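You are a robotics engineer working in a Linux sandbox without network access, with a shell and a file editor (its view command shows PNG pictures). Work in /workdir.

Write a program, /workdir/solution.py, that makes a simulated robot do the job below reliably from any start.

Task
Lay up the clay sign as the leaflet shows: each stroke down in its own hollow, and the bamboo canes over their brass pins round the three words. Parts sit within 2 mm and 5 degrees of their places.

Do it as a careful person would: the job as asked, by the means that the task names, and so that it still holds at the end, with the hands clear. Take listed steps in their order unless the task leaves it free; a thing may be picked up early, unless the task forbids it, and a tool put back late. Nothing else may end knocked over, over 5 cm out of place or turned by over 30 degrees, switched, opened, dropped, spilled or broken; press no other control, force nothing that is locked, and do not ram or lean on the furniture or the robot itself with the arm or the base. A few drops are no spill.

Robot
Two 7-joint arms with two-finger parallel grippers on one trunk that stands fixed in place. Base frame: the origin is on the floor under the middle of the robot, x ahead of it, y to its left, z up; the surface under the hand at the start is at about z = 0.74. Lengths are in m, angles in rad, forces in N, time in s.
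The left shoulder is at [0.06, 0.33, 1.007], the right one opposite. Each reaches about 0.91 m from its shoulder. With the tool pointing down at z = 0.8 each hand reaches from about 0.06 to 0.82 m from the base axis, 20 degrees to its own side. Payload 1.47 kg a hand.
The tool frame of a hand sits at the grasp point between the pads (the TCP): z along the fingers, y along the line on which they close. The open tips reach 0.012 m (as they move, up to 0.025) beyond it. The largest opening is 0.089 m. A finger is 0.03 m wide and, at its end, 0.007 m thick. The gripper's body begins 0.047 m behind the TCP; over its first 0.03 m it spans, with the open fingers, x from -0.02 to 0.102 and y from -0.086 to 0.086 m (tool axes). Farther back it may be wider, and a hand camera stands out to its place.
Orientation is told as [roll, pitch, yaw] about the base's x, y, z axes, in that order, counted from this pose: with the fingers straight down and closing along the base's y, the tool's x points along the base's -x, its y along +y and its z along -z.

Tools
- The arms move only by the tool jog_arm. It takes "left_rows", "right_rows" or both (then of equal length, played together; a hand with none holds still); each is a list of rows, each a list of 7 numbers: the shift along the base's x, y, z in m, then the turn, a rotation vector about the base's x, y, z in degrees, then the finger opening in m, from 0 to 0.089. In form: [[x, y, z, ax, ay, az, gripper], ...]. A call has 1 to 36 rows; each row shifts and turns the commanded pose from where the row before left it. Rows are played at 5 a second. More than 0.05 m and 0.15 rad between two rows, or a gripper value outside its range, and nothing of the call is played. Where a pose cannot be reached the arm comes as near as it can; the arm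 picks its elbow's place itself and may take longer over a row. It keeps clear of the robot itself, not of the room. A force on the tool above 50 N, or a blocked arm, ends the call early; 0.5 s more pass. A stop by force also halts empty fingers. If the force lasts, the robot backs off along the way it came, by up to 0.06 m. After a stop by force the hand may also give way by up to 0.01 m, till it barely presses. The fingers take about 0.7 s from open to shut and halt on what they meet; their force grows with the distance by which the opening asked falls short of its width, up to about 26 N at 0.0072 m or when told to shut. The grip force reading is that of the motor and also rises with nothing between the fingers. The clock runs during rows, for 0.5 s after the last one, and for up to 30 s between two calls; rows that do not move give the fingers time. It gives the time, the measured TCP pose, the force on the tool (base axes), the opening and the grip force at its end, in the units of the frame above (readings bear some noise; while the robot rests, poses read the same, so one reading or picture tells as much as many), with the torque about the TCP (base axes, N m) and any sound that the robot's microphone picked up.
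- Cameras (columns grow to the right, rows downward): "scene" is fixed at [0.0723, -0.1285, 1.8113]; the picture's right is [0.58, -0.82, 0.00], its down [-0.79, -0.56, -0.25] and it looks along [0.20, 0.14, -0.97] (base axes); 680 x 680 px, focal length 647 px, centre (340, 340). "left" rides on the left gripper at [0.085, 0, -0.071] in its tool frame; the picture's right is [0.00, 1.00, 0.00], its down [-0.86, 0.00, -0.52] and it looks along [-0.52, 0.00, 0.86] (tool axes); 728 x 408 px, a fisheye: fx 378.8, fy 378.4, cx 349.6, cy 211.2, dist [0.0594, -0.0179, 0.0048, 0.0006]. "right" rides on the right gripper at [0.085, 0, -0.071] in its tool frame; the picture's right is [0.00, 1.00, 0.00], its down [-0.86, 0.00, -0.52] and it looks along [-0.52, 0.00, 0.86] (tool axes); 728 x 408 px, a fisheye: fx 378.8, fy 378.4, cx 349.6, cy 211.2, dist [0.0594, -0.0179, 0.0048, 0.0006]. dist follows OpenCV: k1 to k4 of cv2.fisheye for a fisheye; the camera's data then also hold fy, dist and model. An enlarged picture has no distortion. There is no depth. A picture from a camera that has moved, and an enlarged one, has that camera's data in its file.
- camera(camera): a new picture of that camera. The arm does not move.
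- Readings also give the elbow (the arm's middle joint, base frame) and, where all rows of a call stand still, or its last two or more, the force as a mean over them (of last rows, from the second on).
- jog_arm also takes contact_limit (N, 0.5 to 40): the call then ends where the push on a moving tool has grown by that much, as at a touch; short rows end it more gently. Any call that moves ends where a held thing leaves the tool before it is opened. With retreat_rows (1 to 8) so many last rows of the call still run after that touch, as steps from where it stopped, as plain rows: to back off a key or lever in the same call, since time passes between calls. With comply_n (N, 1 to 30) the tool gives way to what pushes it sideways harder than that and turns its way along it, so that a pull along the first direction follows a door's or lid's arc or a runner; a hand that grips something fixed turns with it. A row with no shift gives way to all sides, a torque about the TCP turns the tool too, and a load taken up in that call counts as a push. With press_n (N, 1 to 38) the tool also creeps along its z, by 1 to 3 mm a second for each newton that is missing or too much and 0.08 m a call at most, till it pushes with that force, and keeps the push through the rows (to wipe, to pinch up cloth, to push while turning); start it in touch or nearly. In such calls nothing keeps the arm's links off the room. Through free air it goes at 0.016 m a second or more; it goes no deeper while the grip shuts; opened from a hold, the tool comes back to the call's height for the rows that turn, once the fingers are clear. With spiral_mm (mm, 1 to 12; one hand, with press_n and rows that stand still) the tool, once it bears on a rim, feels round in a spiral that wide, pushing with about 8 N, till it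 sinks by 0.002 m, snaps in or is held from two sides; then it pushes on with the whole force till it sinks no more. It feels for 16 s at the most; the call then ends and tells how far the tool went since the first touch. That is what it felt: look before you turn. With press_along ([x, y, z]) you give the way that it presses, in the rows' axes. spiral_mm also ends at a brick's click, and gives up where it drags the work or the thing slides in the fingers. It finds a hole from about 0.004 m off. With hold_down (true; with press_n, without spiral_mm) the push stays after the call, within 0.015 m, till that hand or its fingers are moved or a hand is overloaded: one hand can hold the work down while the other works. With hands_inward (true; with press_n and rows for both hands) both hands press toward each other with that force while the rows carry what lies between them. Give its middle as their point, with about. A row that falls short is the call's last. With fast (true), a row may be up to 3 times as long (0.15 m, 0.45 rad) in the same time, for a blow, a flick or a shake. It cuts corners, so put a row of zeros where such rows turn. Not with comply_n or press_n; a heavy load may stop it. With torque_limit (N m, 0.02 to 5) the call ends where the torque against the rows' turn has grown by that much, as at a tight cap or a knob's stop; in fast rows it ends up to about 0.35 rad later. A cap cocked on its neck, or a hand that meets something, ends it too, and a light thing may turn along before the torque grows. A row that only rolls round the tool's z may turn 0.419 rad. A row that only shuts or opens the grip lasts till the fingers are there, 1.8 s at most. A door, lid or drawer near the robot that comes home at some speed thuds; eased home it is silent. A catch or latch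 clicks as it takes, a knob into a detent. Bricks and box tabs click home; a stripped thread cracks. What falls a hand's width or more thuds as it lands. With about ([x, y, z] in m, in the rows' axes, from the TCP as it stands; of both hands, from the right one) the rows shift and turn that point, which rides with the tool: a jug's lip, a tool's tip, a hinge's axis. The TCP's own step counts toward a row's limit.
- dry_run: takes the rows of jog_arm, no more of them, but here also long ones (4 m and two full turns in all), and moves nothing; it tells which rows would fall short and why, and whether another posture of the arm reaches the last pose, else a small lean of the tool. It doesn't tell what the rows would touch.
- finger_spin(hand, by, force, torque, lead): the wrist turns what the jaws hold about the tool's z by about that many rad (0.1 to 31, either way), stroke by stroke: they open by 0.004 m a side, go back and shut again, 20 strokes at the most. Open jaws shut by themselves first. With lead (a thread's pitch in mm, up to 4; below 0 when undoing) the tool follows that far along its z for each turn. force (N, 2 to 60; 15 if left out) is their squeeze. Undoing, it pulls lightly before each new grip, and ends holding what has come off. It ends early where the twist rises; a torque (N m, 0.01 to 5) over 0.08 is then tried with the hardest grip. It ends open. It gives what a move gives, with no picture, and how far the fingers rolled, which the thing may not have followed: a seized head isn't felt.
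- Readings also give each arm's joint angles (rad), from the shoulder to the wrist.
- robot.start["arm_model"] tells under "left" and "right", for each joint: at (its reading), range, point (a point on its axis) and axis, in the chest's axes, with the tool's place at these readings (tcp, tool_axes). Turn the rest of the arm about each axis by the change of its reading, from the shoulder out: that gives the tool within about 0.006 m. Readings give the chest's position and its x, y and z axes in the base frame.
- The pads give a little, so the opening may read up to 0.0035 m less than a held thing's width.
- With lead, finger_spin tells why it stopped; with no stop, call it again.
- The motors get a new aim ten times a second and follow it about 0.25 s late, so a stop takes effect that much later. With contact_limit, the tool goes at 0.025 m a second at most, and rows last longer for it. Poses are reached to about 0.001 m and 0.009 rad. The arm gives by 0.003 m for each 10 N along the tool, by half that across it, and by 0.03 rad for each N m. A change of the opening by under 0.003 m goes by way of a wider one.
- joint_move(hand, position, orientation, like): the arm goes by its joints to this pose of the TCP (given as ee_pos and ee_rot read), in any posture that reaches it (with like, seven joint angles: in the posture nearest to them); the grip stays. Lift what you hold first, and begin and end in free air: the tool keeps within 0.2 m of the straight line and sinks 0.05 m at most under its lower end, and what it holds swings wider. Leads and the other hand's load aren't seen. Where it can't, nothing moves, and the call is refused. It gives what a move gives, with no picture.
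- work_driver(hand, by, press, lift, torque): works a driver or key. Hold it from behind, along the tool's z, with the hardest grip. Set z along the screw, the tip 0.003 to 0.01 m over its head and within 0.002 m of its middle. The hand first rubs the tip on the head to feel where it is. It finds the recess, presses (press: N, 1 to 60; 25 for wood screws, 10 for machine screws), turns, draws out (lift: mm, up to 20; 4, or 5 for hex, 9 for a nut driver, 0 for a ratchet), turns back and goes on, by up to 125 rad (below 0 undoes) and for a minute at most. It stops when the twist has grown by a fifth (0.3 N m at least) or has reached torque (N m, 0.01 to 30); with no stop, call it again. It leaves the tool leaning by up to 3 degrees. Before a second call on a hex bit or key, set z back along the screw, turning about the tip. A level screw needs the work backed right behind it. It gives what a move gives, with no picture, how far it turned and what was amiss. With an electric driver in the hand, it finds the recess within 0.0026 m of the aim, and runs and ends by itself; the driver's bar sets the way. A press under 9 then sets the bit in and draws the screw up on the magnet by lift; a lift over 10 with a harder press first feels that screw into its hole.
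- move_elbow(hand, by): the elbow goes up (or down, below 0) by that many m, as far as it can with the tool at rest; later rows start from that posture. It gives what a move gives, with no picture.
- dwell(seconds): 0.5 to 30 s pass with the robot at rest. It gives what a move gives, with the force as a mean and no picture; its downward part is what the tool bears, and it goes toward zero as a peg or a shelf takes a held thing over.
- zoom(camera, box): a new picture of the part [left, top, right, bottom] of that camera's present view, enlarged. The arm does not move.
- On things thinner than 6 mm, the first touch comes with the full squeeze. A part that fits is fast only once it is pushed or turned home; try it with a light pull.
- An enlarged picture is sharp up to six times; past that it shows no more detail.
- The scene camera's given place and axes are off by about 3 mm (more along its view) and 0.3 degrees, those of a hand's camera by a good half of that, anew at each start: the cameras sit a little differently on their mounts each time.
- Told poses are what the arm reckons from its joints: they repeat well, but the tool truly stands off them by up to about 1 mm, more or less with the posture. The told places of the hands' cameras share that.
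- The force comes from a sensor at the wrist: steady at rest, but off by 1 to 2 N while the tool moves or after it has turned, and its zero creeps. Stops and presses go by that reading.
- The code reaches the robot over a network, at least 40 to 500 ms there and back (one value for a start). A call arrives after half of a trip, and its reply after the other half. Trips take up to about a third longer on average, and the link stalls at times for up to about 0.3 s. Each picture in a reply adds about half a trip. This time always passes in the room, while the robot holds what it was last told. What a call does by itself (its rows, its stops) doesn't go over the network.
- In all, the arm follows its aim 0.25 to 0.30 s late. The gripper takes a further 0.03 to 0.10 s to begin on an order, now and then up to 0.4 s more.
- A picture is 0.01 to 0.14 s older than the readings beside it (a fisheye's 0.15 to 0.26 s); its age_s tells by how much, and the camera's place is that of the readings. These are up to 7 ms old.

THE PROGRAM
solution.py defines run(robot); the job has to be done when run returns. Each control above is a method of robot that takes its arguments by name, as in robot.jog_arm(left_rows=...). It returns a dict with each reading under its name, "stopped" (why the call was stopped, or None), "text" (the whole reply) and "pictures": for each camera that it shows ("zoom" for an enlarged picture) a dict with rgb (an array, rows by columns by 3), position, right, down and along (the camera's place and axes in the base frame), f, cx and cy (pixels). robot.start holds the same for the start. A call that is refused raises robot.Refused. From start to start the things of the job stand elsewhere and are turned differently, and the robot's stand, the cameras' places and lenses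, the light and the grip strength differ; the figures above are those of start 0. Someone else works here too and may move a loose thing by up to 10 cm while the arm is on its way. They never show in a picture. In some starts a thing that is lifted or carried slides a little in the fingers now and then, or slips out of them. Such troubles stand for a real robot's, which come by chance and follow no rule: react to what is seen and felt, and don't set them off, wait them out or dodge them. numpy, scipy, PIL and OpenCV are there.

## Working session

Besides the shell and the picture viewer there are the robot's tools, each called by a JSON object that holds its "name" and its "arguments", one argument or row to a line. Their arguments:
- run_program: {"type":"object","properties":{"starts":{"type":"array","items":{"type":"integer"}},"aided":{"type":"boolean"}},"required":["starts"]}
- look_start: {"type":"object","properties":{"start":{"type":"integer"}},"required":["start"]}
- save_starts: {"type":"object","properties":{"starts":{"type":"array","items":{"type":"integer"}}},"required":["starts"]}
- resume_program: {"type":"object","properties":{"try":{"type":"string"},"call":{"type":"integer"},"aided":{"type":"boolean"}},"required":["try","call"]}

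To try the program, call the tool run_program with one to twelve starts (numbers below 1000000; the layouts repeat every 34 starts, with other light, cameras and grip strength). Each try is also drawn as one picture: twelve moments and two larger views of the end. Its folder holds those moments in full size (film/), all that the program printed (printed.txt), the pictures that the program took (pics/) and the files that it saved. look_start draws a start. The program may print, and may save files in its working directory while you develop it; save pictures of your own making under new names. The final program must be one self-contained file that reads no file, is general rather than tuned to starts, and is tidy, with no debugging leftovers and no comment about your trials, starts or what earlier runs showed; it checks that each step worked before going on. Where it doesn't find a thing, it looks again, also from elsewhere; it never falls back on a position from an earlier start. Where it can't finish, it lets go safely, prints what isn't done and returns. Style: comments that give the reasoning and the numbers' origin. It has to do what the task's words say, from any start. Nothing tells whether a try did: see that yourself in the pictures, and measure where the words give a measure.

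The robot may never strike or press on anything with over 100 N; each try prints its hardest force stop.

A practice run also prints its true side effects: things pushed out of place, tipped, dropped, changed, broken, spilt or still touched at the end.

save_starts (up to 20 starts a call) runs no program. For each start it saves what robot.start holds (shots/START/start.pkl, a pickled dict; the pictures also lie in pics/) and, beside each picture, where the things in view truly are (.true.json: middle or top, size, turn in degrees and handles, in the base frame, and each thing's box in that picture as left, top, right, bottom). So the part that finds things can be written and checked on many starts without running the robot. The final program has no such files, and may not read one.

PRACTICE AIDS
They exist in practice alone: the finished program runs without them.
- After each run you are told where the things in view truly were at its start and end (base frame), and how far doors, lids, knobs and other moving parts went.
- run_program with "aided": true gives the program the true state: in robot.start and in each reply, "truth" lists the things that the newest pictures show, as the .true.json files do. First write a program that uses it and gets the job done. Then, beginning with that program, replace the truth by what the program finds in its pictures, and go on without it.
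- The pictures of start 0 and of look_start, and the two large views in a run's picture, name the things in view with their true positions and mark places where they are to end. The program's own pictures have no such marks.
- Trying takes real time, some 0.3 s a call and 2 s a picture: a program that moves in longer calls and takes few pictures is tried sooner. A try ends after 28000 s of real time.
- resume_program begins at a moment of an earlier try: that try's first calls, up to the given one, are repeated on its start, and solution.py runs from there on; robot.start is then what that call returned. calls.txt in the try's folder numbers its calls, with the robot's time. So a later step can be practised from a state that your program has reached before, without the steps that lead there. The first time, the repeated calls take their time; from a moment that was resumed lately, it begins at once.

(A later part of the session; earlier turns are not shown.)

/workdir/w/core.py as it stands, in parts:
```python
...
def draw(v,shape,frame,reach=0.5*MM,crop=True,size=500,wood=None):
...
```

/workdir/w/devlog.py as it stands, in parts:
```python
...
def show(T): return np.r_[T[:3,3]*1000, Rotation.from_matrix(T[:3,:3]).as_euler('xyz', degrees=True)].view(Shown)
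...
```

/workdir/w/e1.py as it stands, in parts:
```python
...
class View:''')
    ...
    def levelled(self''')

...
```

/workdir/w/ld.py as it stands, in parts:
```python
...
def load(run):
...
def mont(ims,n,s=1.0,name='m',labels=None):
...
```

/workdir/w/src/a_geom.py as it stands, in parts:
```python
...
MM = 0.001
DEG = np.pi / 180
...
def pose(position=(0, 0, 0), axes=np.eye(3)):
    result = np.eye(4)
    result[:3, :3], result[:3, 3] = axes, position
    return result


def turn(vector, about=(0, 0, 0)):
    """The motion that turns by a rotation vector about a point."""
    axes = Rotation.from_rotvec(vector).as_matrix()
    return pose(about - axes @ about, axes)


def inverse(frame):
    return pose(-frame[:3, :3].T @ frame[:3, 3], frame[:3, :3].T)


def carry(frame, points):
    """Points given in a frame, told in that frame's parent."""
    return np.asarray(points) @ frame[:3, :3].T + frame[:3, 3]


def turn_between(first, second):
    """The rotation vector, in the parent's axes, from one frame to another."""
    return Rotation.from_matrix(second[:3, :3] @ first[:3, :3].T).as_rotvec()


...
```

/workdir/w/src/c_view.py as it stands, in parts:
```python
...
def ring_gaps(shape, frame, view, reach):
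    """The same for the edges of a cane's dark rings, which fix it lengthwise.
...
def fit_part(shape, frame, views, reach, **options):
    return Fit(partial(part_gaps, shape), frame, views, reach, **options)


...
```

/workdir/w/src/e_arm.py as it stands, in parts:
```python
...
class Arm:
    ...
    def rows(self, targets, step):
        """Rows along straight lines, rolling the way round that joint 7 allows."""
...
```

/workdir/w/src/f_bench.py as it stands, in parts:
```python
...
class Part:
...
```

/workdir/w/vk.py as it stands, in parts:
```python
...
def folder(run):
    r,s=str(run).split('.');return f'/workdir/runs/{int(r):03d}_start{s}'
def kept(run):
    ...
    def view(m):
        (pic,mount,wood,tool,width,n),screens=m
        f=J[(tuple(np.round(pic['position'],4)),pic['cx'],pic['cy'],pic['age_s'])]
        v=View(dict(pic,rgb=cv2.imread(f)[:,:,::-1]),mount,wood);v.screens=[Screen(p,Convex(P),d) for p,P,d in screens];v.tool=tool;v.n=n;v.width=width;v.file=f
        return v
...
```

View /workdir/w/m.png

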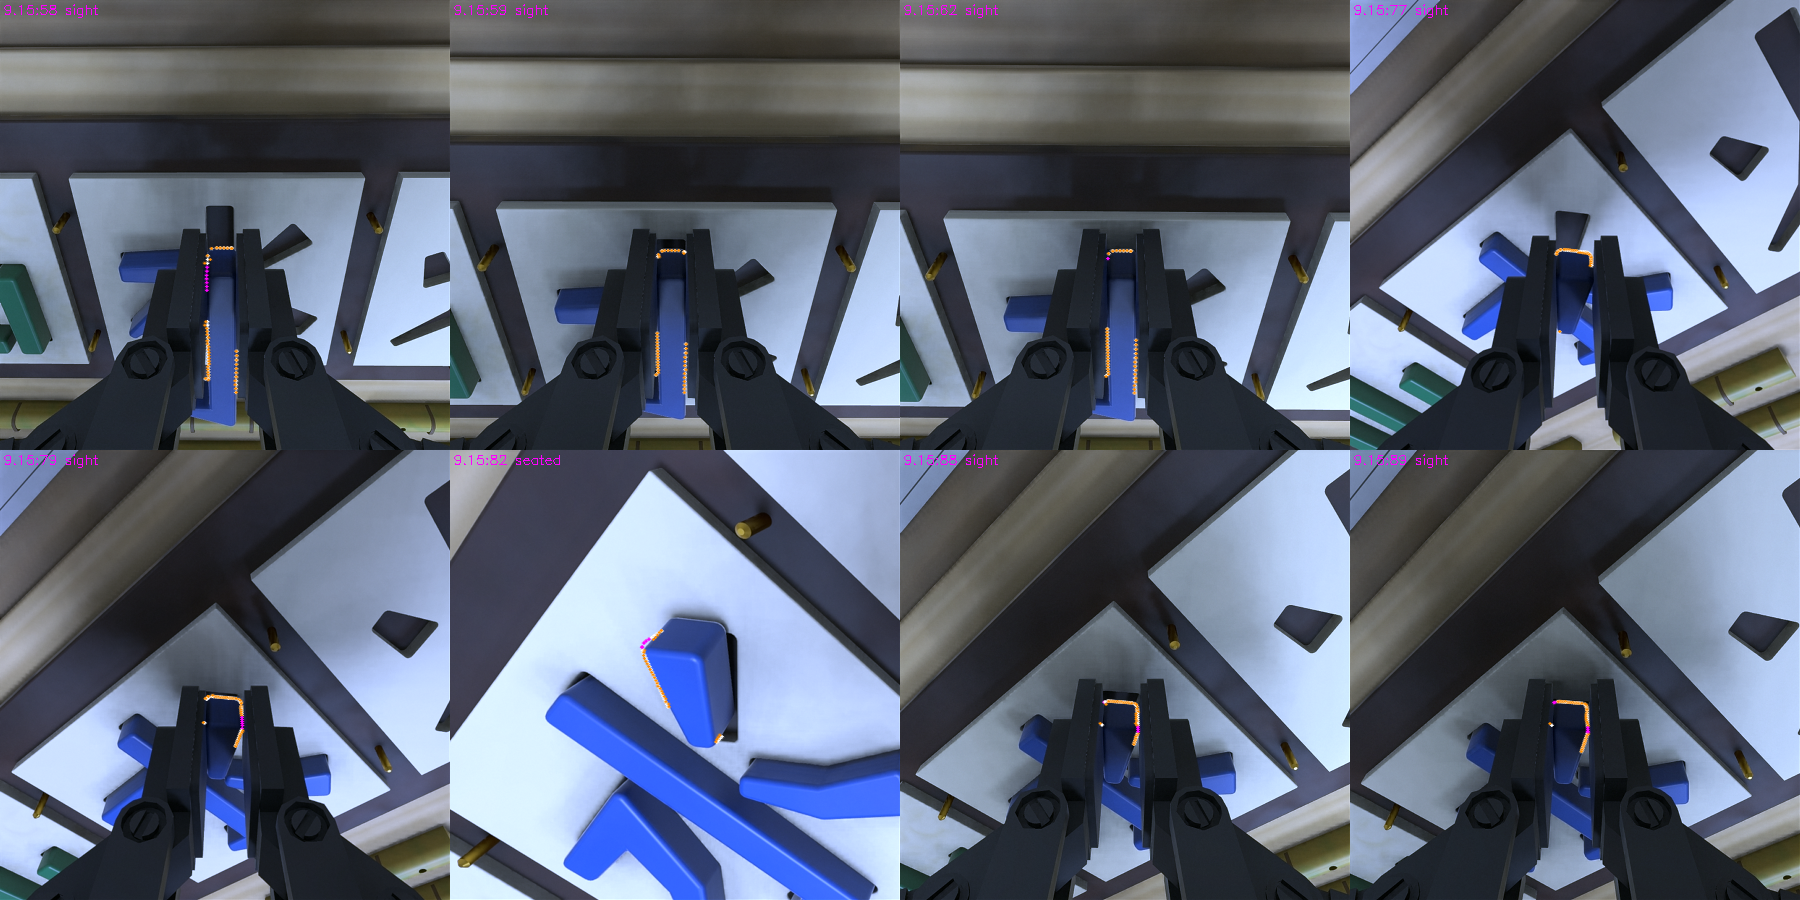

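```bash
cd /workdir/w; cat > t8.py <<'E'
from vk import *
T=pickle.load(open(folder(sys.argv[1])+'/track.pkl','rb'))
t0,t1=float(sys.argv[2]),float(sys.argv[3])
cmd={}
for k,kw,r in T:
    if k!='jog_arm':
        if t0<=last<=t1: print('   ',k,list(r))
        continue
    last=r['time']
    side='left' if 'left_rows' in kw else 'right';rows=np.array(kw[side+'_rows'])
    meas=pose(r[side+'_ee_pos'],Rotation.from_euler('xyz',r[side+'_ee_rot']).as_matrix())
    if side not in cmd or r['stopped']: cmd[side]=meas.copy()
    else:
        for row in rows: cmd[side]=pose(row[:3])@turn(row[3:6]*DEG,cmd[side][:3,3])@cmd[side]
    if t0<=last<=t1: print(f"{last:.1f}",side[0],len(rows),kw.get('contact_limit',''),'S' if r['stopped'] else '','net',(rows[:,:3].sum(0)/MM).view(Shown),'at',show(meas),'lag',((meas-cmd[side])[:3,3]/MM).view(Shown),(turn_between(cmd[side],meas)/DEG).view(Shown),np.array(r[side+'_joint angles']).tolist() if 'q' in sys.argv else '')
E
python t8.py 9.15 548 582 q; python t8.py 9.15 325 345; python - <<'E'
import pickle
T=pickle.load(open('/workdir/runs/009_start15/track.pkl','rb'))
print([r['stopped'] for k,kw,r in T if r.get('stopped')][0])
print([r['text'] for k,kw,r in T if k=='jog_arm' and 187<r['time']<189][0])
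E
```

```text
stopped in row 7 (left hand): the force on the tool changed by as much as was asked; the commanded pose now lies on the row's line, as far along as the tool got
time: 187.5
left_ee_pos: [0.3492, -0.1262, 0.8213]
left_ee_rot: [0.007, -0.005, -2.323]
left_ft_force: [-0.5, 0.0, 0.1]
left_moment: [-0.01, -0.04, 0.0]
left_gripper_width: 0.018
left_grip_force: 0.0
left_joint angles: [3.06, -1.271, -1.625, 1.845, -1.297, 1.431, 2.555]
left_elbow: [0.344, 0.301, 1.091]
left hand out of reach, approached as far as the arm can: row 10 (row 10: joint 1 at its end (1 is at the shoulder); short by 0.003 m and 0.017 rad)
right_ee_pos: [0.3203, -0.4293, 0.9867]
right_ee_rot: [0.0, -0.003, 1.203]
right_ft_force: [0.7, -0.4, -0.2]
right_moment: [0.03, 0.11, -0.03]
right_gripper_width: 0.0101
right_grip_force: 0.0
right_joint angles: [-0.511, -0.7, 0.117, 2.58, 0.082, 1.258, 1.492]
right_elbow: [-0.0668, -0.2519, 1.265]
left joints allow a turn about the tool's z of: [5.585, -0.524]
chest position: [0.0001, -0.0002, 1.007]
chest axes: [[1.0, 0.0, 0.0], [0.0, 1.0, 0.0001], [0.0, -0.0001, 1.0]]Traceback (most recent call last):
  File "/workdir/w/t8.py", line 7, in <module>
    if t0<=last<=t1: print('   ',k,list(r))
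           ^^^^
NameError: name 'last' is not defined. Did you mean: 'list'?
Traceback (most recent call last):
  File "/workdir/w/t8.py", line 7, in <module>
    if t0<=last<=t1: print('   ',k,list(r))
           ^^^^
NameError: name 'last' is not defined. Did you mean: 'list'?
```

```bash
cd /workdir/w; sed -i 's/^cmd={}/cmd={};last=0/' t8.py; python t8.py 9.15 547 582 q; python t8.py 9.15 324 345; python - <<'E'
import pickle,numpy as np
T=pickle.load(open('/workdir/runs/009_start15/track.pkl','rb'))
for k,kw,r in T:
    if k=='jog_arm' and r['time']<215 and 'left_rows' in kw and np.abs(np.array(kw['left_rows'])[:,:3].sum(0)).max()>0.1: print(r['time'],r['left_ee_pos'],r['left_ee_rot'][2],r['left_joint angles'],r['left_elbow'])
E
```

```text
548.5 r 11   net [166.8 208.6 -8.3] at [510.1   72.   814.6   -0.06   0.06 140.6 ] lag [-0.6 -0.9 0.2] [-0.1 -0.1 0] [0.51, 0.632, 0.269, 1.632, -0.204, 0.902, 1.543]
    zoom ['stopped', 'text', '1.62 times; it has an f, cx and cy of its own']
550.9 r 7 6  net [0.8 0.1 -21.5] at [511.5   72.4  792.9    0.     0.06 139.4 ] lag [0 -0.7 -0.1] [-0.2 -0.2 0] [0.518, 0.672, 0.255, 1.634, -0.211, 0.862, 1.567]
552.8 r 6 6  net [-0.9 -1.3 0.3] at [510.1   71.   793.5    0.     0.06 139.34] lag [-0.6 -0.8 0.2] [-0.3 -0.3 0] [0.518, 0.665, 0.253, 1.642, -0.208, 0.859, 1.567]
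554.7 r 6 6  net [0.5 0.1 -0.3] at [509.9   71.   793.2   -0.11  -0.11 139.29] lag [-1.3 -0.9 0.1] [-0.2 -0.3 0] [0.517, 0.665, 0.255, 1.644, -0.204, 0.857, 1.564]
556.6 r 6 6  net [0.7 0.1 0] at [511.4   71.7  792.8    0.11  -0.11 139.63] lag [-0.5 -0.3 -0.3] [-0.2 -0.1 0.2] [0.518, 0.672, 0.253, 1.634, -0.204, 0.864, 1.557]
558.5 r 6 6  net [-0.8 -0.6 0.4] at [509.8   70.8  793.5    0.    -0.11 139.11] lag [-1.3 -0.6 -0.1] [-0.1 -0.1 0] [0.52, 0.663, 0.251, 1.644, -0.201, 0.859, 1.566]
    zoom ['stopped', 'text', '1.62 times; it has an f, cx and cy of its own']
560.8 r 6 6  net [0.9 1 -0.2] at [511.    71.5  793.5   -0.11  -0.11 139.11] lag [-1.1 -1 0.2] [0 -0.1 0] [0.522, 0.667, 0.25, 1.637, -0.201, 0.86, 1.564]
562.6 r 6 6  net [-0.4 -0.6 -0.2] at [510.5   71.6  793.     0.    -0.11 139.11] lag [-1.2 -0.3 -0.1] [0 0 0.1] [0.524, 0.668, 0.248, 1.637, -0.199, 0.86, 1.564]
564.5 r 6 6  net [0.1 -0.7 0.3] at [510.6   70.8  793.4    0.     0.29 138.88] lag [-1.2 -0.5 0.1] [-0.2 -0.3 -0.1] [0.529, 0.663, 0.243, 1.642, -0.204, 0.859, 1.573]
    zoom ['stopped', 'text', '1.62 times; it has an f, cx and cy of its own']
566.8 r 6 6  net [0.2 1 -0.2] at [510.4   72.4  793.1   -0.23  -0.11 139.4 ] lag [-1.6 0.1 -0.1] [0 -0.3 0.2] [0.524, 0.667, 0.246, 1.642, -0.197, 0.855, 1.559]
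568.6 r 6 6  net [0.2 -1.5 0.6] at [510.6   70.9  793.9    0.23  -0.17 138.88] lag [-1.6 0.1 0.1] [-0.1 -0.1 -0.1] [0.525, 0.667, 0.244, 1.635, -0.194, 0.867, 1.562]
    zoom ['stopped', 'text', '1.62 times; it has an f, cx and cy of its own']
570.9 r 6 6  net [0 0.8 -0.4] at [510.9   71.4  793.9   -0.17  -0.11 139.52] lag [-1.3 -0.2 0.6] [0 -0.1 0.2] [0.525, 0.665, 0.244, 1.642, -0.195, 0.855, 1.553]
572.8 r 6 6  net [-0.3 -0.3 -0.5] at [510.2   71.5  792.6    0.11   0.11 139.17] lag [-1.7 0.2 -0.2] [-0.1 -0.1 0.1] [0.531, 0.667, 0.239, 1.639, -0.197, 0.86, 1.562]
574.7 r 6 6  net [0.4 -0.4 0.8] at [510.9   70.9  793.9    0.     0.11 139.  ] lag [-1.4 0.1 0.3] [-0.2 -0.2 -0.1] [0.531, 0.663, 0.237, 1.641, -0.194, 0.86, 1.564]
576.6 r 6 6  net [-0.3 0.2 -0.5] at [510.4   70.7  792.9   -0.11  -0.11 139.4 ] lag [-1.6 -0.3 -0.2] [-0.1 -0.2 0.1] [0.529, 0.663, 0.239, 1.644, -0.192, 0.855, 1.553]
578.5 r 6 6  net [0.2 0.4 0.5] at [510.4   71.5  793.5   -0.11   0.   139.23] lag [-1.9 0.2 -0.1] [0 -0.3 0.1] [0.532, 0.663, 0.237, 1.641, -0.192, 0.857, 1.559]
    zoom ['stopped', 'text', '1.62 times; it has an f, cx and cy of its own']
581.1 r 8 5  net [0.3 0.1 -10.7] at [510.8   72.   784.8   -0.17   0.   139.57] lag [-1.8 0.5 1.9] [0 -0.4 0.1] [0.534, 0.681, 0.234, 1.642, -0.195, 0.84, 1.553]
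324.8 l 12   net [-16.7 -293.9 -7.3] at [461.    80.4  813.5   -0.29  -0.11  54.89] lag [-0.9 0.5 0] [-0.2 -0.3 -0.1] 
    zoom ['stopped', 'text', '1.61 times; it has an f, cx and cy of its own']
327.3 l 7 6  net [0 0.2 -21.4] at [461.3   80.2  792.4    0.17   0.    54.89] lag [-0.5 0.1 0.3] [0.1 -0.2 -0.2] 
329.2 l 6 6  net [-0.2 0.3 -0.5] at [460.5   80.8  791.9   -0.11   0.29  55.  ] lag [-1.1 0.4 0.3] [-0.1 -0.2 -0.4] 
331.1 l 6 6  net [0.6 -0.3 0] at [461.9   79.9  791.4    0.23   0.23  55.18] lag [-0.3 -0.2 -0.2] [0.1 0 -0.3] 
333.0 l 6 6  net [-0.8 0.6 0.5] at [460.6   81.   792.6    0.     0.23  55.  ] lag [-0.8 0.2 0.5] [0.1 -0.1 -0.4] 
334.9 l 6 6  net [0.5 -0.5 -0.7] at [461.3   80.4  791.1    0.     0.29  55.52] lag [-0.6 0.1 -0.3] [0 0 -0.1] 
    zoom ['stopped', 'text', '1.61 times; it has an f, cx and cy of its own']
337.3 l 6 6  net [-0.5 0.3 1] at [460.7   80.5  792.6    0.     0.17  54.66] lag [-0.7 0 0.2] [0.1 0 -0.4] 
339.2 l 6 6  net [0.2 -0.2 -0.3] at [460.5   80.   792.2   -0.11   0.23  55.29] lag [-1.2 -0.3 0.1] [0 -0.1 -0.2] 
341.1 l 6 6  net [0.4 0.3 0.1] at [461.1   80.6  791.9   -0.     0.29  55.  ] lag [-1 0.1 -0.2] [0 0 -0.2] 
    zoom ['stopped', 'text', '1.61 times; it has an f, cx and cy of its own']
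343.8 l 7 5 S net [-0.3 0 -10.4] at [461.    81.   783.6   -0.     0.29  55.  ] lag [0 0 0] [0 0 0] 
29.3 [0.4741, 0.521, 1.1201] -1.569 [0.684, -0.124, -1.033, 1.667, -0.108, 1.539, 1.229] [0.0809, 0.371, 1.3011]
33.6 [0.3202, 0.4296, 0.9867] -1.627 [0.429, -0.873, -0.604, 2.553, -0.459, 1.386, 1.618] [-0.1061, 0.439, 1.2291]
47.4 [0.4494, 0.3631, 0.8188] -1.3 [0.74, 0.002, -0.822, 2.524, -0.009, 0.614, 1.766] [0.113, 0.334, 1.3001]
63.8 [0.4407, 0.2436, 0.8112] 1.581 [1.843, -0.417, -1.653, 2.491, -0.649, 0.726, -0.86] [0.143, 0.4339, 1.2731]
80.9 [0.3297, 0.465, 0.8172] 1.407 [0.747, -0.871, -1.307, 2.738, -1.031, 1.028, -1.447] [-0.063, 0.514, 1.2058]
95.0 [0.4862, 0.2371, 0.8113] 3.14 [2.227, -0.354, -2.018, 2.339, -0.492, 0.707, 0.569] [0.1732, 0.3992, 1.2741]
108.3 [0.4459, 0.3262, 0.8223] 3.11 [1.491, -0.276, -1.522, 2.522, -0.389, 0.672, 0.25] [0.106, 0.4111, 1.2902]
121.4 [0.4676, 0.2005, 0.8128] -3.138 [2.25, -0.351, -1.946, 2.363, -0.517, 0.717, 0.691] [0.1728, 0.3919, 1.275]
136.2 [0.2041, 0.4787, 0.8142] 1.906 [0.089, -1.286, -1.154, 3.03, -1.126, 1.339, -1.251] [-0.21, 0.402, 1.1101]
145.8 [0.2885, 0.5482, 1.1198] -1.573 [0.03, -0.644, -0.517, 2.075, -0.3, 1.644, 1.152] [-0.0792, 0.3601, 1.269]
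152.8 [0.2329, 0.4158, 0.8175] 2.028 [0.281, -1.234, -1.03, 3.086, -1.011, 1.267, -0.883] [-0.1849, 0.4469, 1.1288]
166.2 [0.479, 0.1428, 0.8147] 2.792 [2.496, -0.433, -2.054, 2.246, -0.569, 0.768, 0.483] [0.2041, 0.3799, 1.2632]
187.5 [0.3492, -0.1262, 0.8213] -2.323 [3.06, -1.271, -1.625, 1.845, -1.297, 1.431, 2.555] [0.344, 0.301, 1.091]
192.2 [0.3204, 0.4308, 0.9863] -1.208 [1.258, -1.583, -0.812, 2.452, -0.946, 2.037, 2.649] [0.006, 0.621, 1.0391]
206.4 [0.4928, -0.1893, 0.8249] -1.909 [1.056, 0.853, -0.265, 1.23, 0.195, 1.044, 2.021] [0.197, 0.1148, 1.161]
```

```bash
cd /workdir/w; cat > t9.py <<'E'
from vk import *
K=kept('9.15');ims=[]
for k in K:
    if k['n'] in (166,138):
        V=k['get']();s=k['shape']
        up=k['pose']@turn(np.pi*X) if k['pose'][2,2]<0 else k['pose']
        up=Part(s,up).levelled();up[2,3]=0.753
        f=fit_part(s,up,V,6*MM,spread=(0.01,0.1),slack=0.3*MM);print(show(f.pose),f.agreement,f.misfit,f.count,f.swell/MM)
        for v in V:
            ims.append(draw(v,s,f.pose,size=800,crop=False))
            P,N,G=ring_gaps(s,f.pose,v,0.5*MM);L=carry(inverse(f.pose),P)
            for x in np.unique(L[:,0].round(4)): print('  ring',x/MM,(G[abs(L[:,0]-x)<1e-4]/MM))
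            print(' eye',carry(inverse(f.pose),v.eye)/MM)
mont(ims,2)
E
python t9.py
```

```text
[360.93 250.28 752.49   0.12  -0.11 -89.92] 0.8193548387096774 4.736371338599384 465 0.08054513455982228
  ring -19.0 [ 0.38  0.42  0.49  0.4   0.08 -0.02  0.34  0.59]
  ring -17.0 [ 0.07 -0.18 -0.24 -0.16  0.11  0.17  0.35  0.1 ]
  ring 17.0 [0.42 0.44 0.45 0.41 0.3  0.28 0.4  0.55]
  ring 19.0 [-0.33 -0.33 -0.35 -0.33 -0.29 -0.14 -0.21 -0.31]
 eye [ 48.29 -79.99 138.59]
  ring -19.0 [ 0.31  0.24  0.26  0.26  0.19  0.01 -0.25 -0.59   nan]
  ring -17.0 [0.47 0.31 0.28 0.14 0.05 0.18 0.28 0.87  nan]
  ring 17.0 [ 0.29  0.3   0.3   0.29  0.25  0.25 -0.03 -0.36   nan]
  ring 19.0 [ 0.17  0.03 -0.05 -0.1  -0.06 -0.06  0.04  0.17  0.72]
 eye [ 78.11  -0.13 137.47]
[314.94 107.46 753.55   0.7    0.09 -89.99] 0.8846880907372401 3.2557186756033927 529 -0.027272730257532428
  ring -34.0 [-0.07  0.01 -0.05 -0.08 -0.05 -0.1  -0.09 -0.08]
  ring -32.0 [0.23 0.31 0.23 0.3  0.24 0.21 0.16 0.12]
  ring 32.0 [0.36 0.37 0.42 0.25 0.02 0.14 0.1  0.42]
  ring 34.0 [0.26 0.26 0.31 0.24 0.48 0.55 0.44  nan]
  ring 98.0 [ nan  nan 0.58 0.5  0.27 0.32 0.29]
  ring 100.0 [ nan 0.27 0.14 0.25 0.31 0.37 0.12]
 eye [-42.93  83.91 134.87]
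  ring -34.0 [ 0.13  0.03 -0.02 -0.06 -0.03 -0.1   0.08  0.15  0.05]
  ring -32.0 [ 0.38  0.34  0.39  0.37  0.41  0.3   0.08 -0.09   nan]
  ring 32.0 [0.58 0.45 0.38 0.08 0.19 0.16 0.58 0.47]
  ring 34.0 [ 0.39  0.35  0.39  0.27  0.53  0.34 -0.13 -0.45]
  ring 98.0 [0.68 0.62 0.44 0.35 0.53 0.65 0.71]
  ring 100.0 [ 0.    0.19  0.25  0.31  0.1  -0.27   nan]
 eye [-72.86   2.92 136.  ]
```

View /workdir/w/m.png

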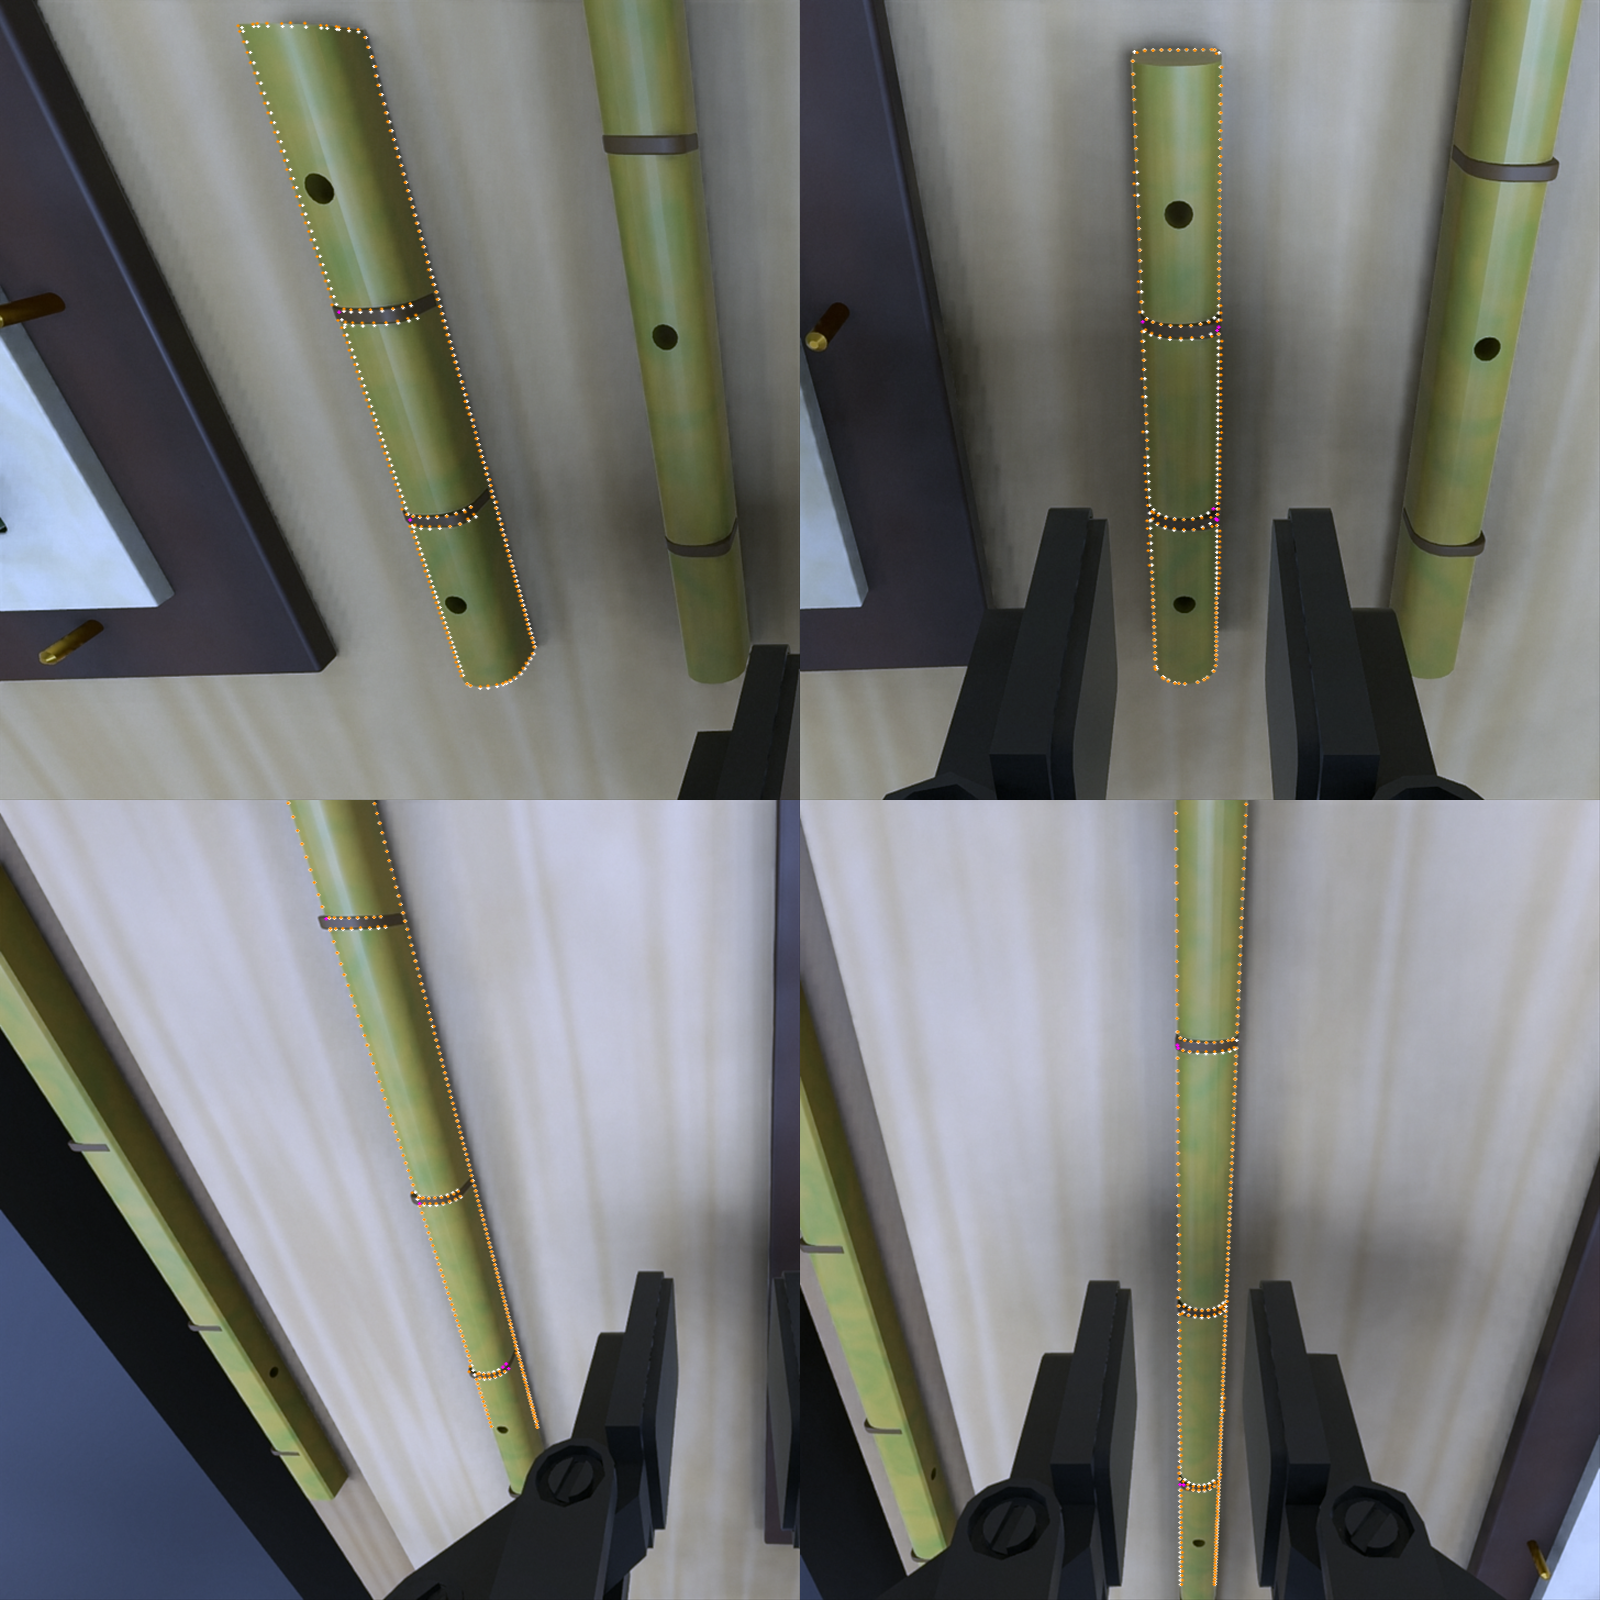

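```bash
cd /workdir/w; python vk.py 3 600 9.15:6,18,19,20 9.5:6,16,17,18,19 full; cut -c1-170 ../runs/009_start5/log.txt | grep -v "settle" | grep -E "SLID|!!!|insert|spiral|no sign|forgets|found|lacks|SOUND|STOP" | head -70
```

```text
18 lacks ['angled green stroke', 'long green stroke', 'angled blue stroke', 'curved blue stroke'] #19
30 lacks ['short blue stroke'] #25
42 lacks [] #27
52 !!! angled green stroke: it isn't where it was; looking again
56 lacks [] #31
81 insert short -0.5 [-0.1 -0.4 0.5 0 0 -0.2]
113 insert short -0.6 [0.4 -0.3 0.6 -0.1 -0.1 -0.1]
134 sight s0.94/239 p1.00/40 2.2 0.5 SLID moved [-0.4 0.1 0.2 0 -0.2 -0.3] off [-0.9 0.7 29.1 0.2 0.2 0.2] #45
141 insert short 0.2 [0.5 -0.2 -0.2 -0.2 -0.2 -0.3]
174 insert short -0.4 [0.1 -0.3 0.4 0 -0.2 -0.1]
209 sight s0.90/132 p0.88/34 6.1 3.0 SLID moved [-0.2 -0.1 -1.4 0 -0.9 0.1] off [0.5 -0.6 10 -1.1 0.3 -0.1] #56
256 insert short 0.5 [1.2 -1 -0.5 -0.2 -0.4 0]
301 insert short 4.0 [0.1 -0.8 -4 0.2 -0.1 0]
301 sight s0.92/153 p0.64/33 19.5 11.5 SLID moved [-12.4 0.7 0.8 0 -0.2 2] off [-9.9 7 3.5 0.3 0.1 -2.1] #69
304 !!! curved blue stroke: it has shifted in the fingers; looking again
331 !!! curved blue stroke: it has shifted in the fingers; looking again
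365 insert short 3.0 [-0.1 -0.7 -3 -0.2 0.2 0.1]
404 insert short -0.8 [-0.5 -0.2 0.8 0.3 -0.1 -0.1]
463 !!! long red stroke: it has shifted in the fingers; looking again
523 insert short -0.2 [1.5 -0.8 0.2 0.3 -0.1 -0.4]
576 insert short -0.5 [0.5 -0.9 0.5 0 -0.1 -0.2]
615 insert short -0.2 [-0.1 -0.2 0.2 -0.1 0 0.1]
631 !!! drop red stroke: the left arm fell short; looking again
640 lacks [] #119
656 !!! drop red stroke: the left arm fell short; looking again
665 lacks [] #122
682 !!! drop red stroke: the left arm fell short; looking again
690 lacks [] #125
768 insert short -0.6 [0.5 -0.9 0.6 0.3 0.3 -0.1]
800 no sign 0.8518518518518519 27 #141
817 no sign 0.7666666666666667 30 #144
828 no sign 0.7586206896551724 29 #147
833 !!! short cane: the sign can't be made out under it; looking again
871 no sign 0.8461538461538461 26 #152
889 no sign 0.8518518518518519 27 #155
898 no sign 0.7 50 #157
902 !!! short cane: the sign can't be made out under it; looking again
933 no sign 0.9130434782608695 23 #162
944 no sign 0.8 25 #165
954 !!! short cane: the left arm fell short; looking again
994 no sign 0.9615384615384616 26 #172
1006 no sign 0.8846153846153846 26 #175
1024 no sign 0.8888888888888888 27 #178
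1029 !!! short cane: the sign can't be made out under it; looking again
1068 no sign 0.8620689655172413 29 #183
1079 no sign 0.9629629629629629 27 #186
1092 no sign 0.88 25 #189
1097 !!! short cane: the sign can't be made out under it; looking again
1136 no sign 0.7333333333333333 30 #194
1149 no sign 0.8846153846153846 26 #198
1178 insert short 0.6 [-0.2 -0.4 -0.6 -0.1 0.1 0.2]
1190 !!! short cane: the left arm fell short; looking again
1198 lacks [] #206
1210 !!! short cane: the left arm fell short; looking again
1210 !!! real 1013 cpu 90 pictures 207
```

View /workdir/w/m.png

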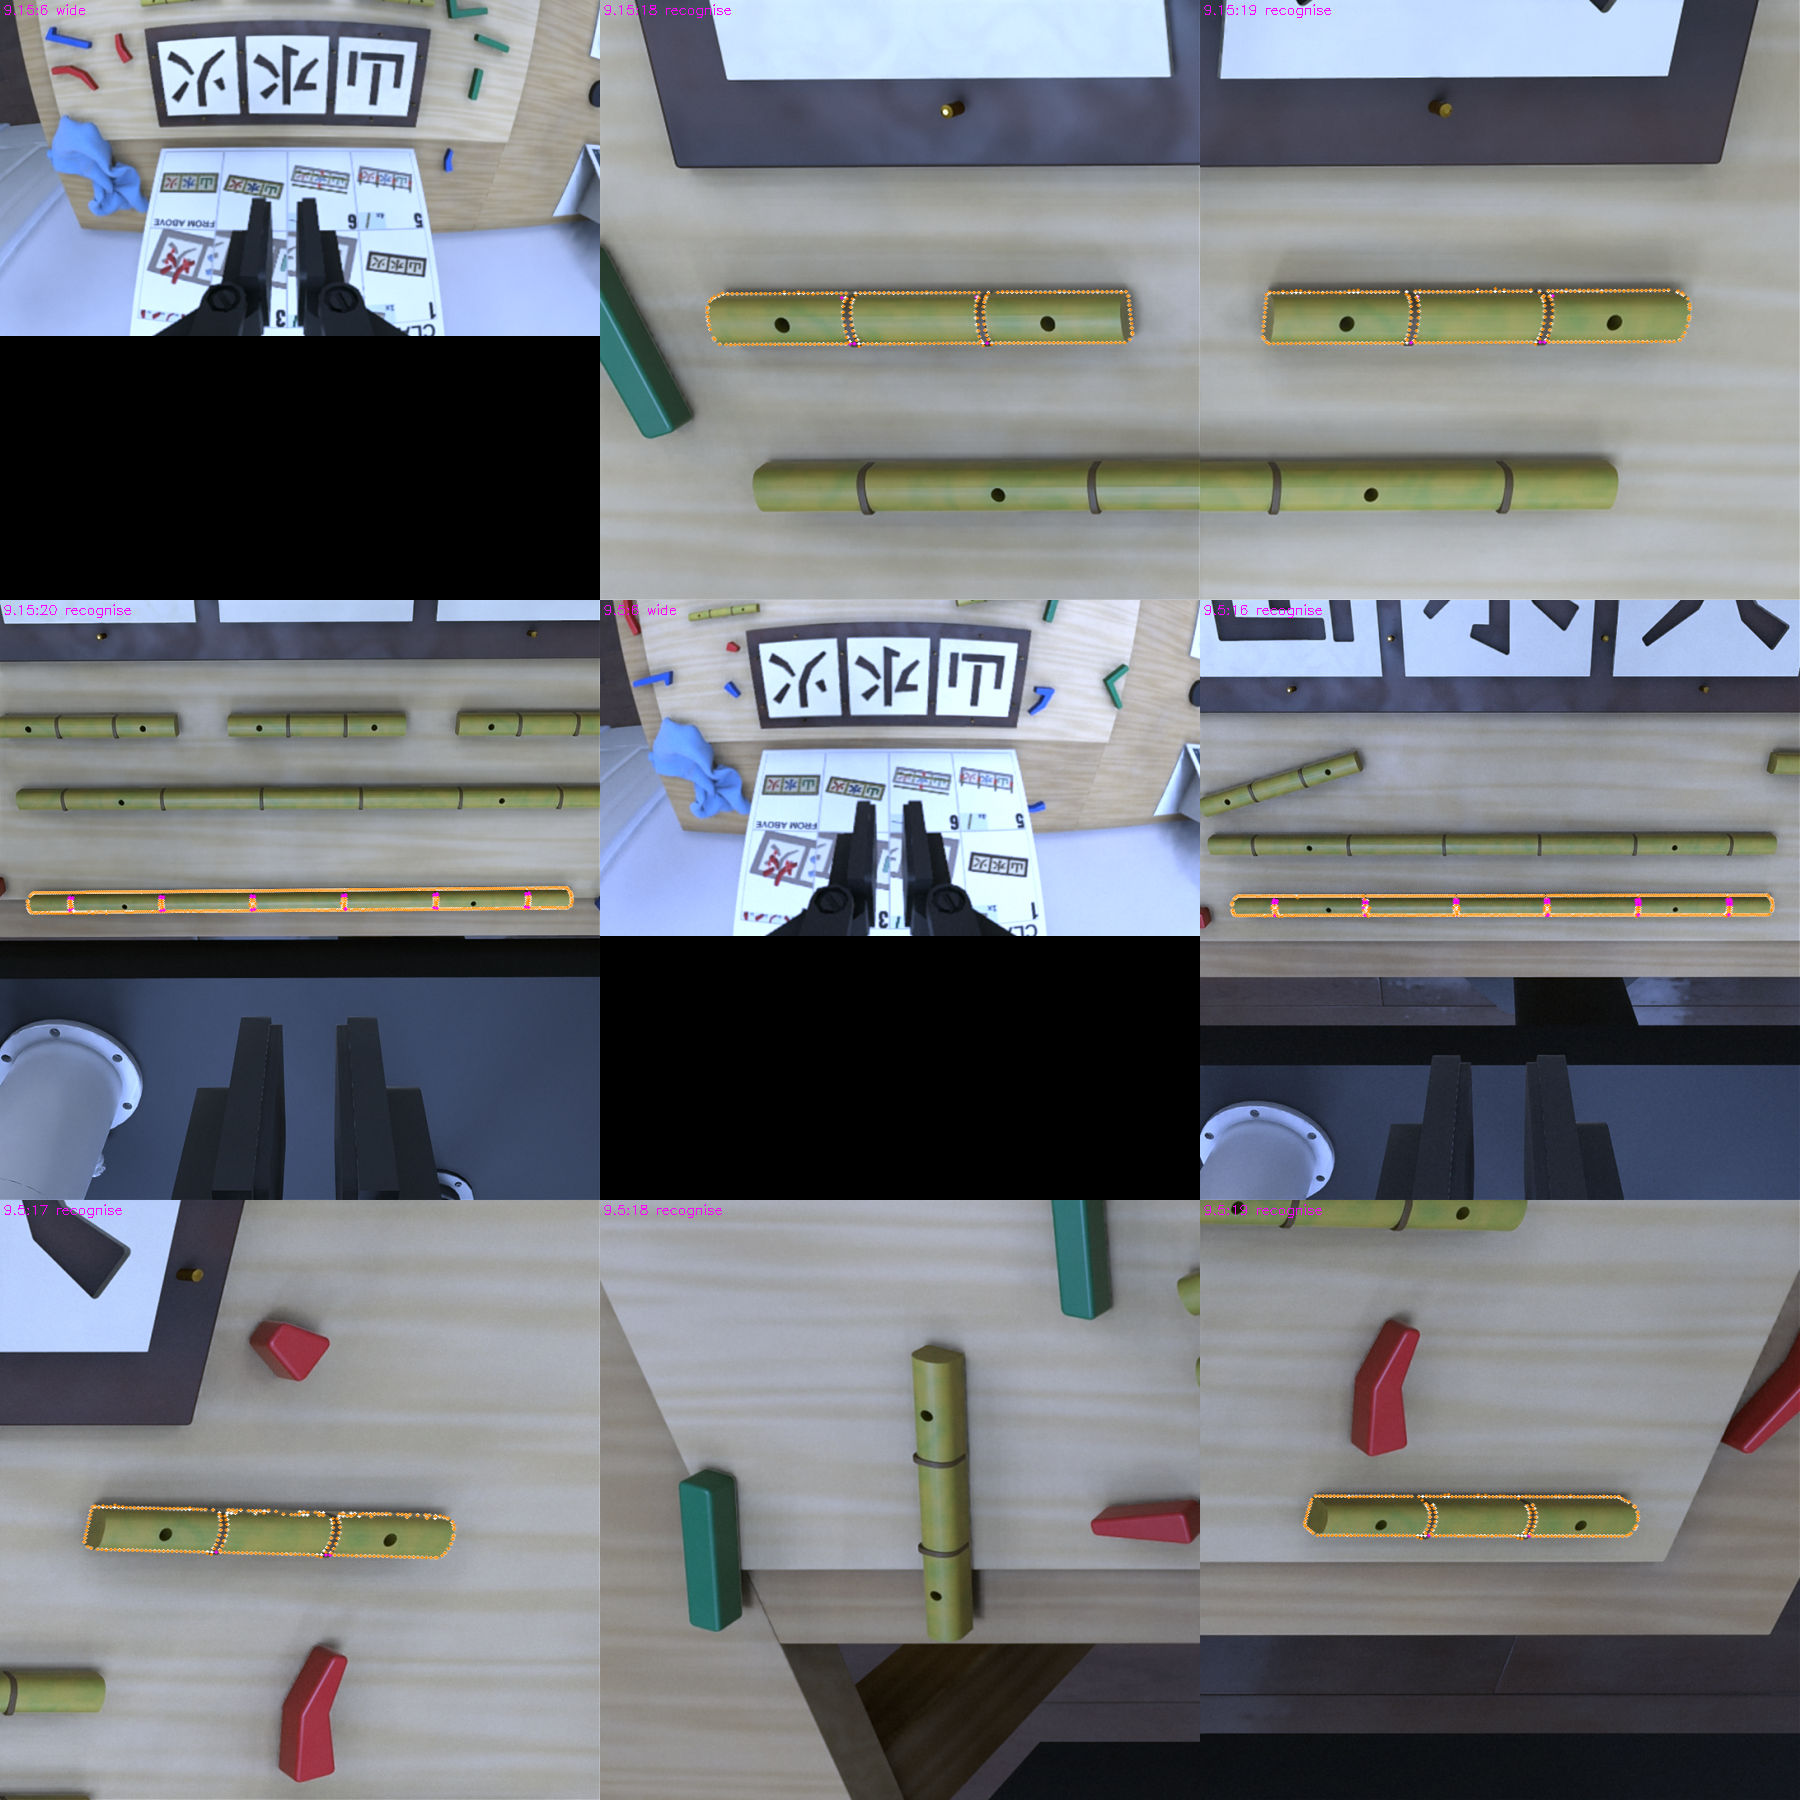

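```bash
cd /workdir/w; python - <<'E'
import pickle
T=pickle.load(open('/workdir/runs/009_start5/track.pkl','rb'))
for k,kw,r in T:
    for l in r['text'].split('\n'):
        if 'out of reach' in l: print(r['time'],r['left_ee_pos'],r['left_joint angles'],r['left_elbow'],l[60:200])
E
awk '$1>=200 && $1<=260' ../runs/009_start5/log.txt | cut -c1-150
```

```text
630.7 [0.4628, -0.1076, 0.8188] [3.06, -1.457, -1.527, 1.569, -1.452, 1.62, -0.365] [0.354, 0.3019, 1.0422] w 3 (row 3: joint 1 at its end (1 is at the shoulder); short by 0.011 m and 0.0 rad)
656.0 [0.4529, -0.1055, 0.8247] [3.06, -1.419, -1.546, 1.569, -1.381, 1.614, -0.346] [0.353, 0.3008, 1.0531] w 3 (row 3: joint 1 at its end (1 is at the shoulder); short by 0.021 m and 0.0 rad)
681.5 [0.4621, -0.1107, 0.8225] [3.061, -1.426, -1.55, 1.56, -1.41, 1.588, -0.36] [0.3531, 0.301, 1.0499] w 3 (row 3: joint 1 at its end (1 is at the shoulder); short by 0.008 m and 0.0 rad)
951.0 [0.6165, 0.1016, 1.12] [3.067, -0.911, -1.635, 0.702, -1.061, 2.023, 0.73] [0.297, 0.2951, 1.1838] w 1 (row 1: joint 1 at its end (1 is at the shoulder); short by 0.004 m and 0.0 rad)
954.2 [0.5645, 0.0308, 1.1196] [3.058, -0.834, -1.667, 0.911, -0.906, 1.925, -0.03] [0.2839, 0.2961, 1.2001] w 9 (row 9: joint 1 at its end (1 is at the shoulder); short by 0.014 m and 0.14 rad)
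1188.7 [0.3423, -0.1249, 0.8216] [3.063, -1.293, -1.613, 1.829, -1.265, 1.456, 0.155] [0.3459, 0.2999, 1.0849] w 13 (row 13: joint 1 at its end (1 is at the shoulder); short by 0.005 m and 0.017 rad)
1189.9 [0.3505, -0.1265, 0.8208] [3.06, -1.377, -1.56, 1.81, -1.339, 1.522, 0.154] [0.3508, 0.3009, 1.0639] w 1 (row 1: joint 1 at its end (1 is at the shoulder); short by 0.02 m and 0.0 rad)
1209.7 [0.3429, -0.1285, 0.8231] [3.061, -1.365, -1.55, 1.874, -1.414, 1.522, 0.206] [0.3502, 0.301, 1.0681] w 1 (row 1: joint 1 at its end (1 is at the shoulder); short by 0.018 m and 0.0 rad)
201 sight s0.96/223 p0.78/37 8.5 6.5 moved [0.1 -0.3 0 0 0 0.7] off [-2.2 -1.2 29.2 -0.1 -0.1 -0.5] #55
209 settle [1.1 0.7 1.1 0.2] 
209 sight s0.90/132 p0.88/34 6.1 3.0 SLID moved [-0.2 -0.1 -1.4 0 -0.9 0.1] off [0.5 -0.6 10 -1.1 0.3 -0.1] #56
217 settle [1.3 0.6 1.  0.2] 
217 sight s0.90/125 p0.82/38 5.4 5.6 moved [0.4 0 0 0 0 -0.4] off [1 0.2 7.7 0.1 -0.1 0.4] #57
222 settle [1.5 0.3] 
222 sight s0.92/133 p0.82/38 5.3 4.5 moved [-0.4 0 0 0 0 -0.1] off [0.9 -1 8.6 -0.2 0.1 0] #58
228 settle [2.  0.9 0.4] 
228 sight s0.91/123 p0.79/38 5.8 4.6 moved [0.1 0 0 0 0 -0.2] off [1.1 -0.9 7.9 0.1 0.1 0.3] #59
238 settle [1.1 0.6 0.5 0.6 0.1] 
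238 sight s0.89/122 p0.84/37 5.8 6.4 moved [0.2 0 0 0 0 0.3] off [1.1 -0.7 8.1 -0.2 0.1 -0.3] #60
248 settle [0.5 0.9 0.8 0.5 0.5] 
248 sight s0.90/128 p0.73/37 7.0 6.4 moved [-0.2 0 0 0 0 -0.3] off [0.5 -1.1 8.2 0 -0.2 0.4] #61
254 settle [1.  0.8 0.5] 
254 sight s0.92/122 p0.73/37 6.8 6.2 moved [0.3 0 0 0 0 0.1] off [1.1 -0.5 8.1 0.1 -0.2 -0.2] #62
256 insert short 0.5 [1.2 -1 -0.5 -0.2 -0.4 0]
```

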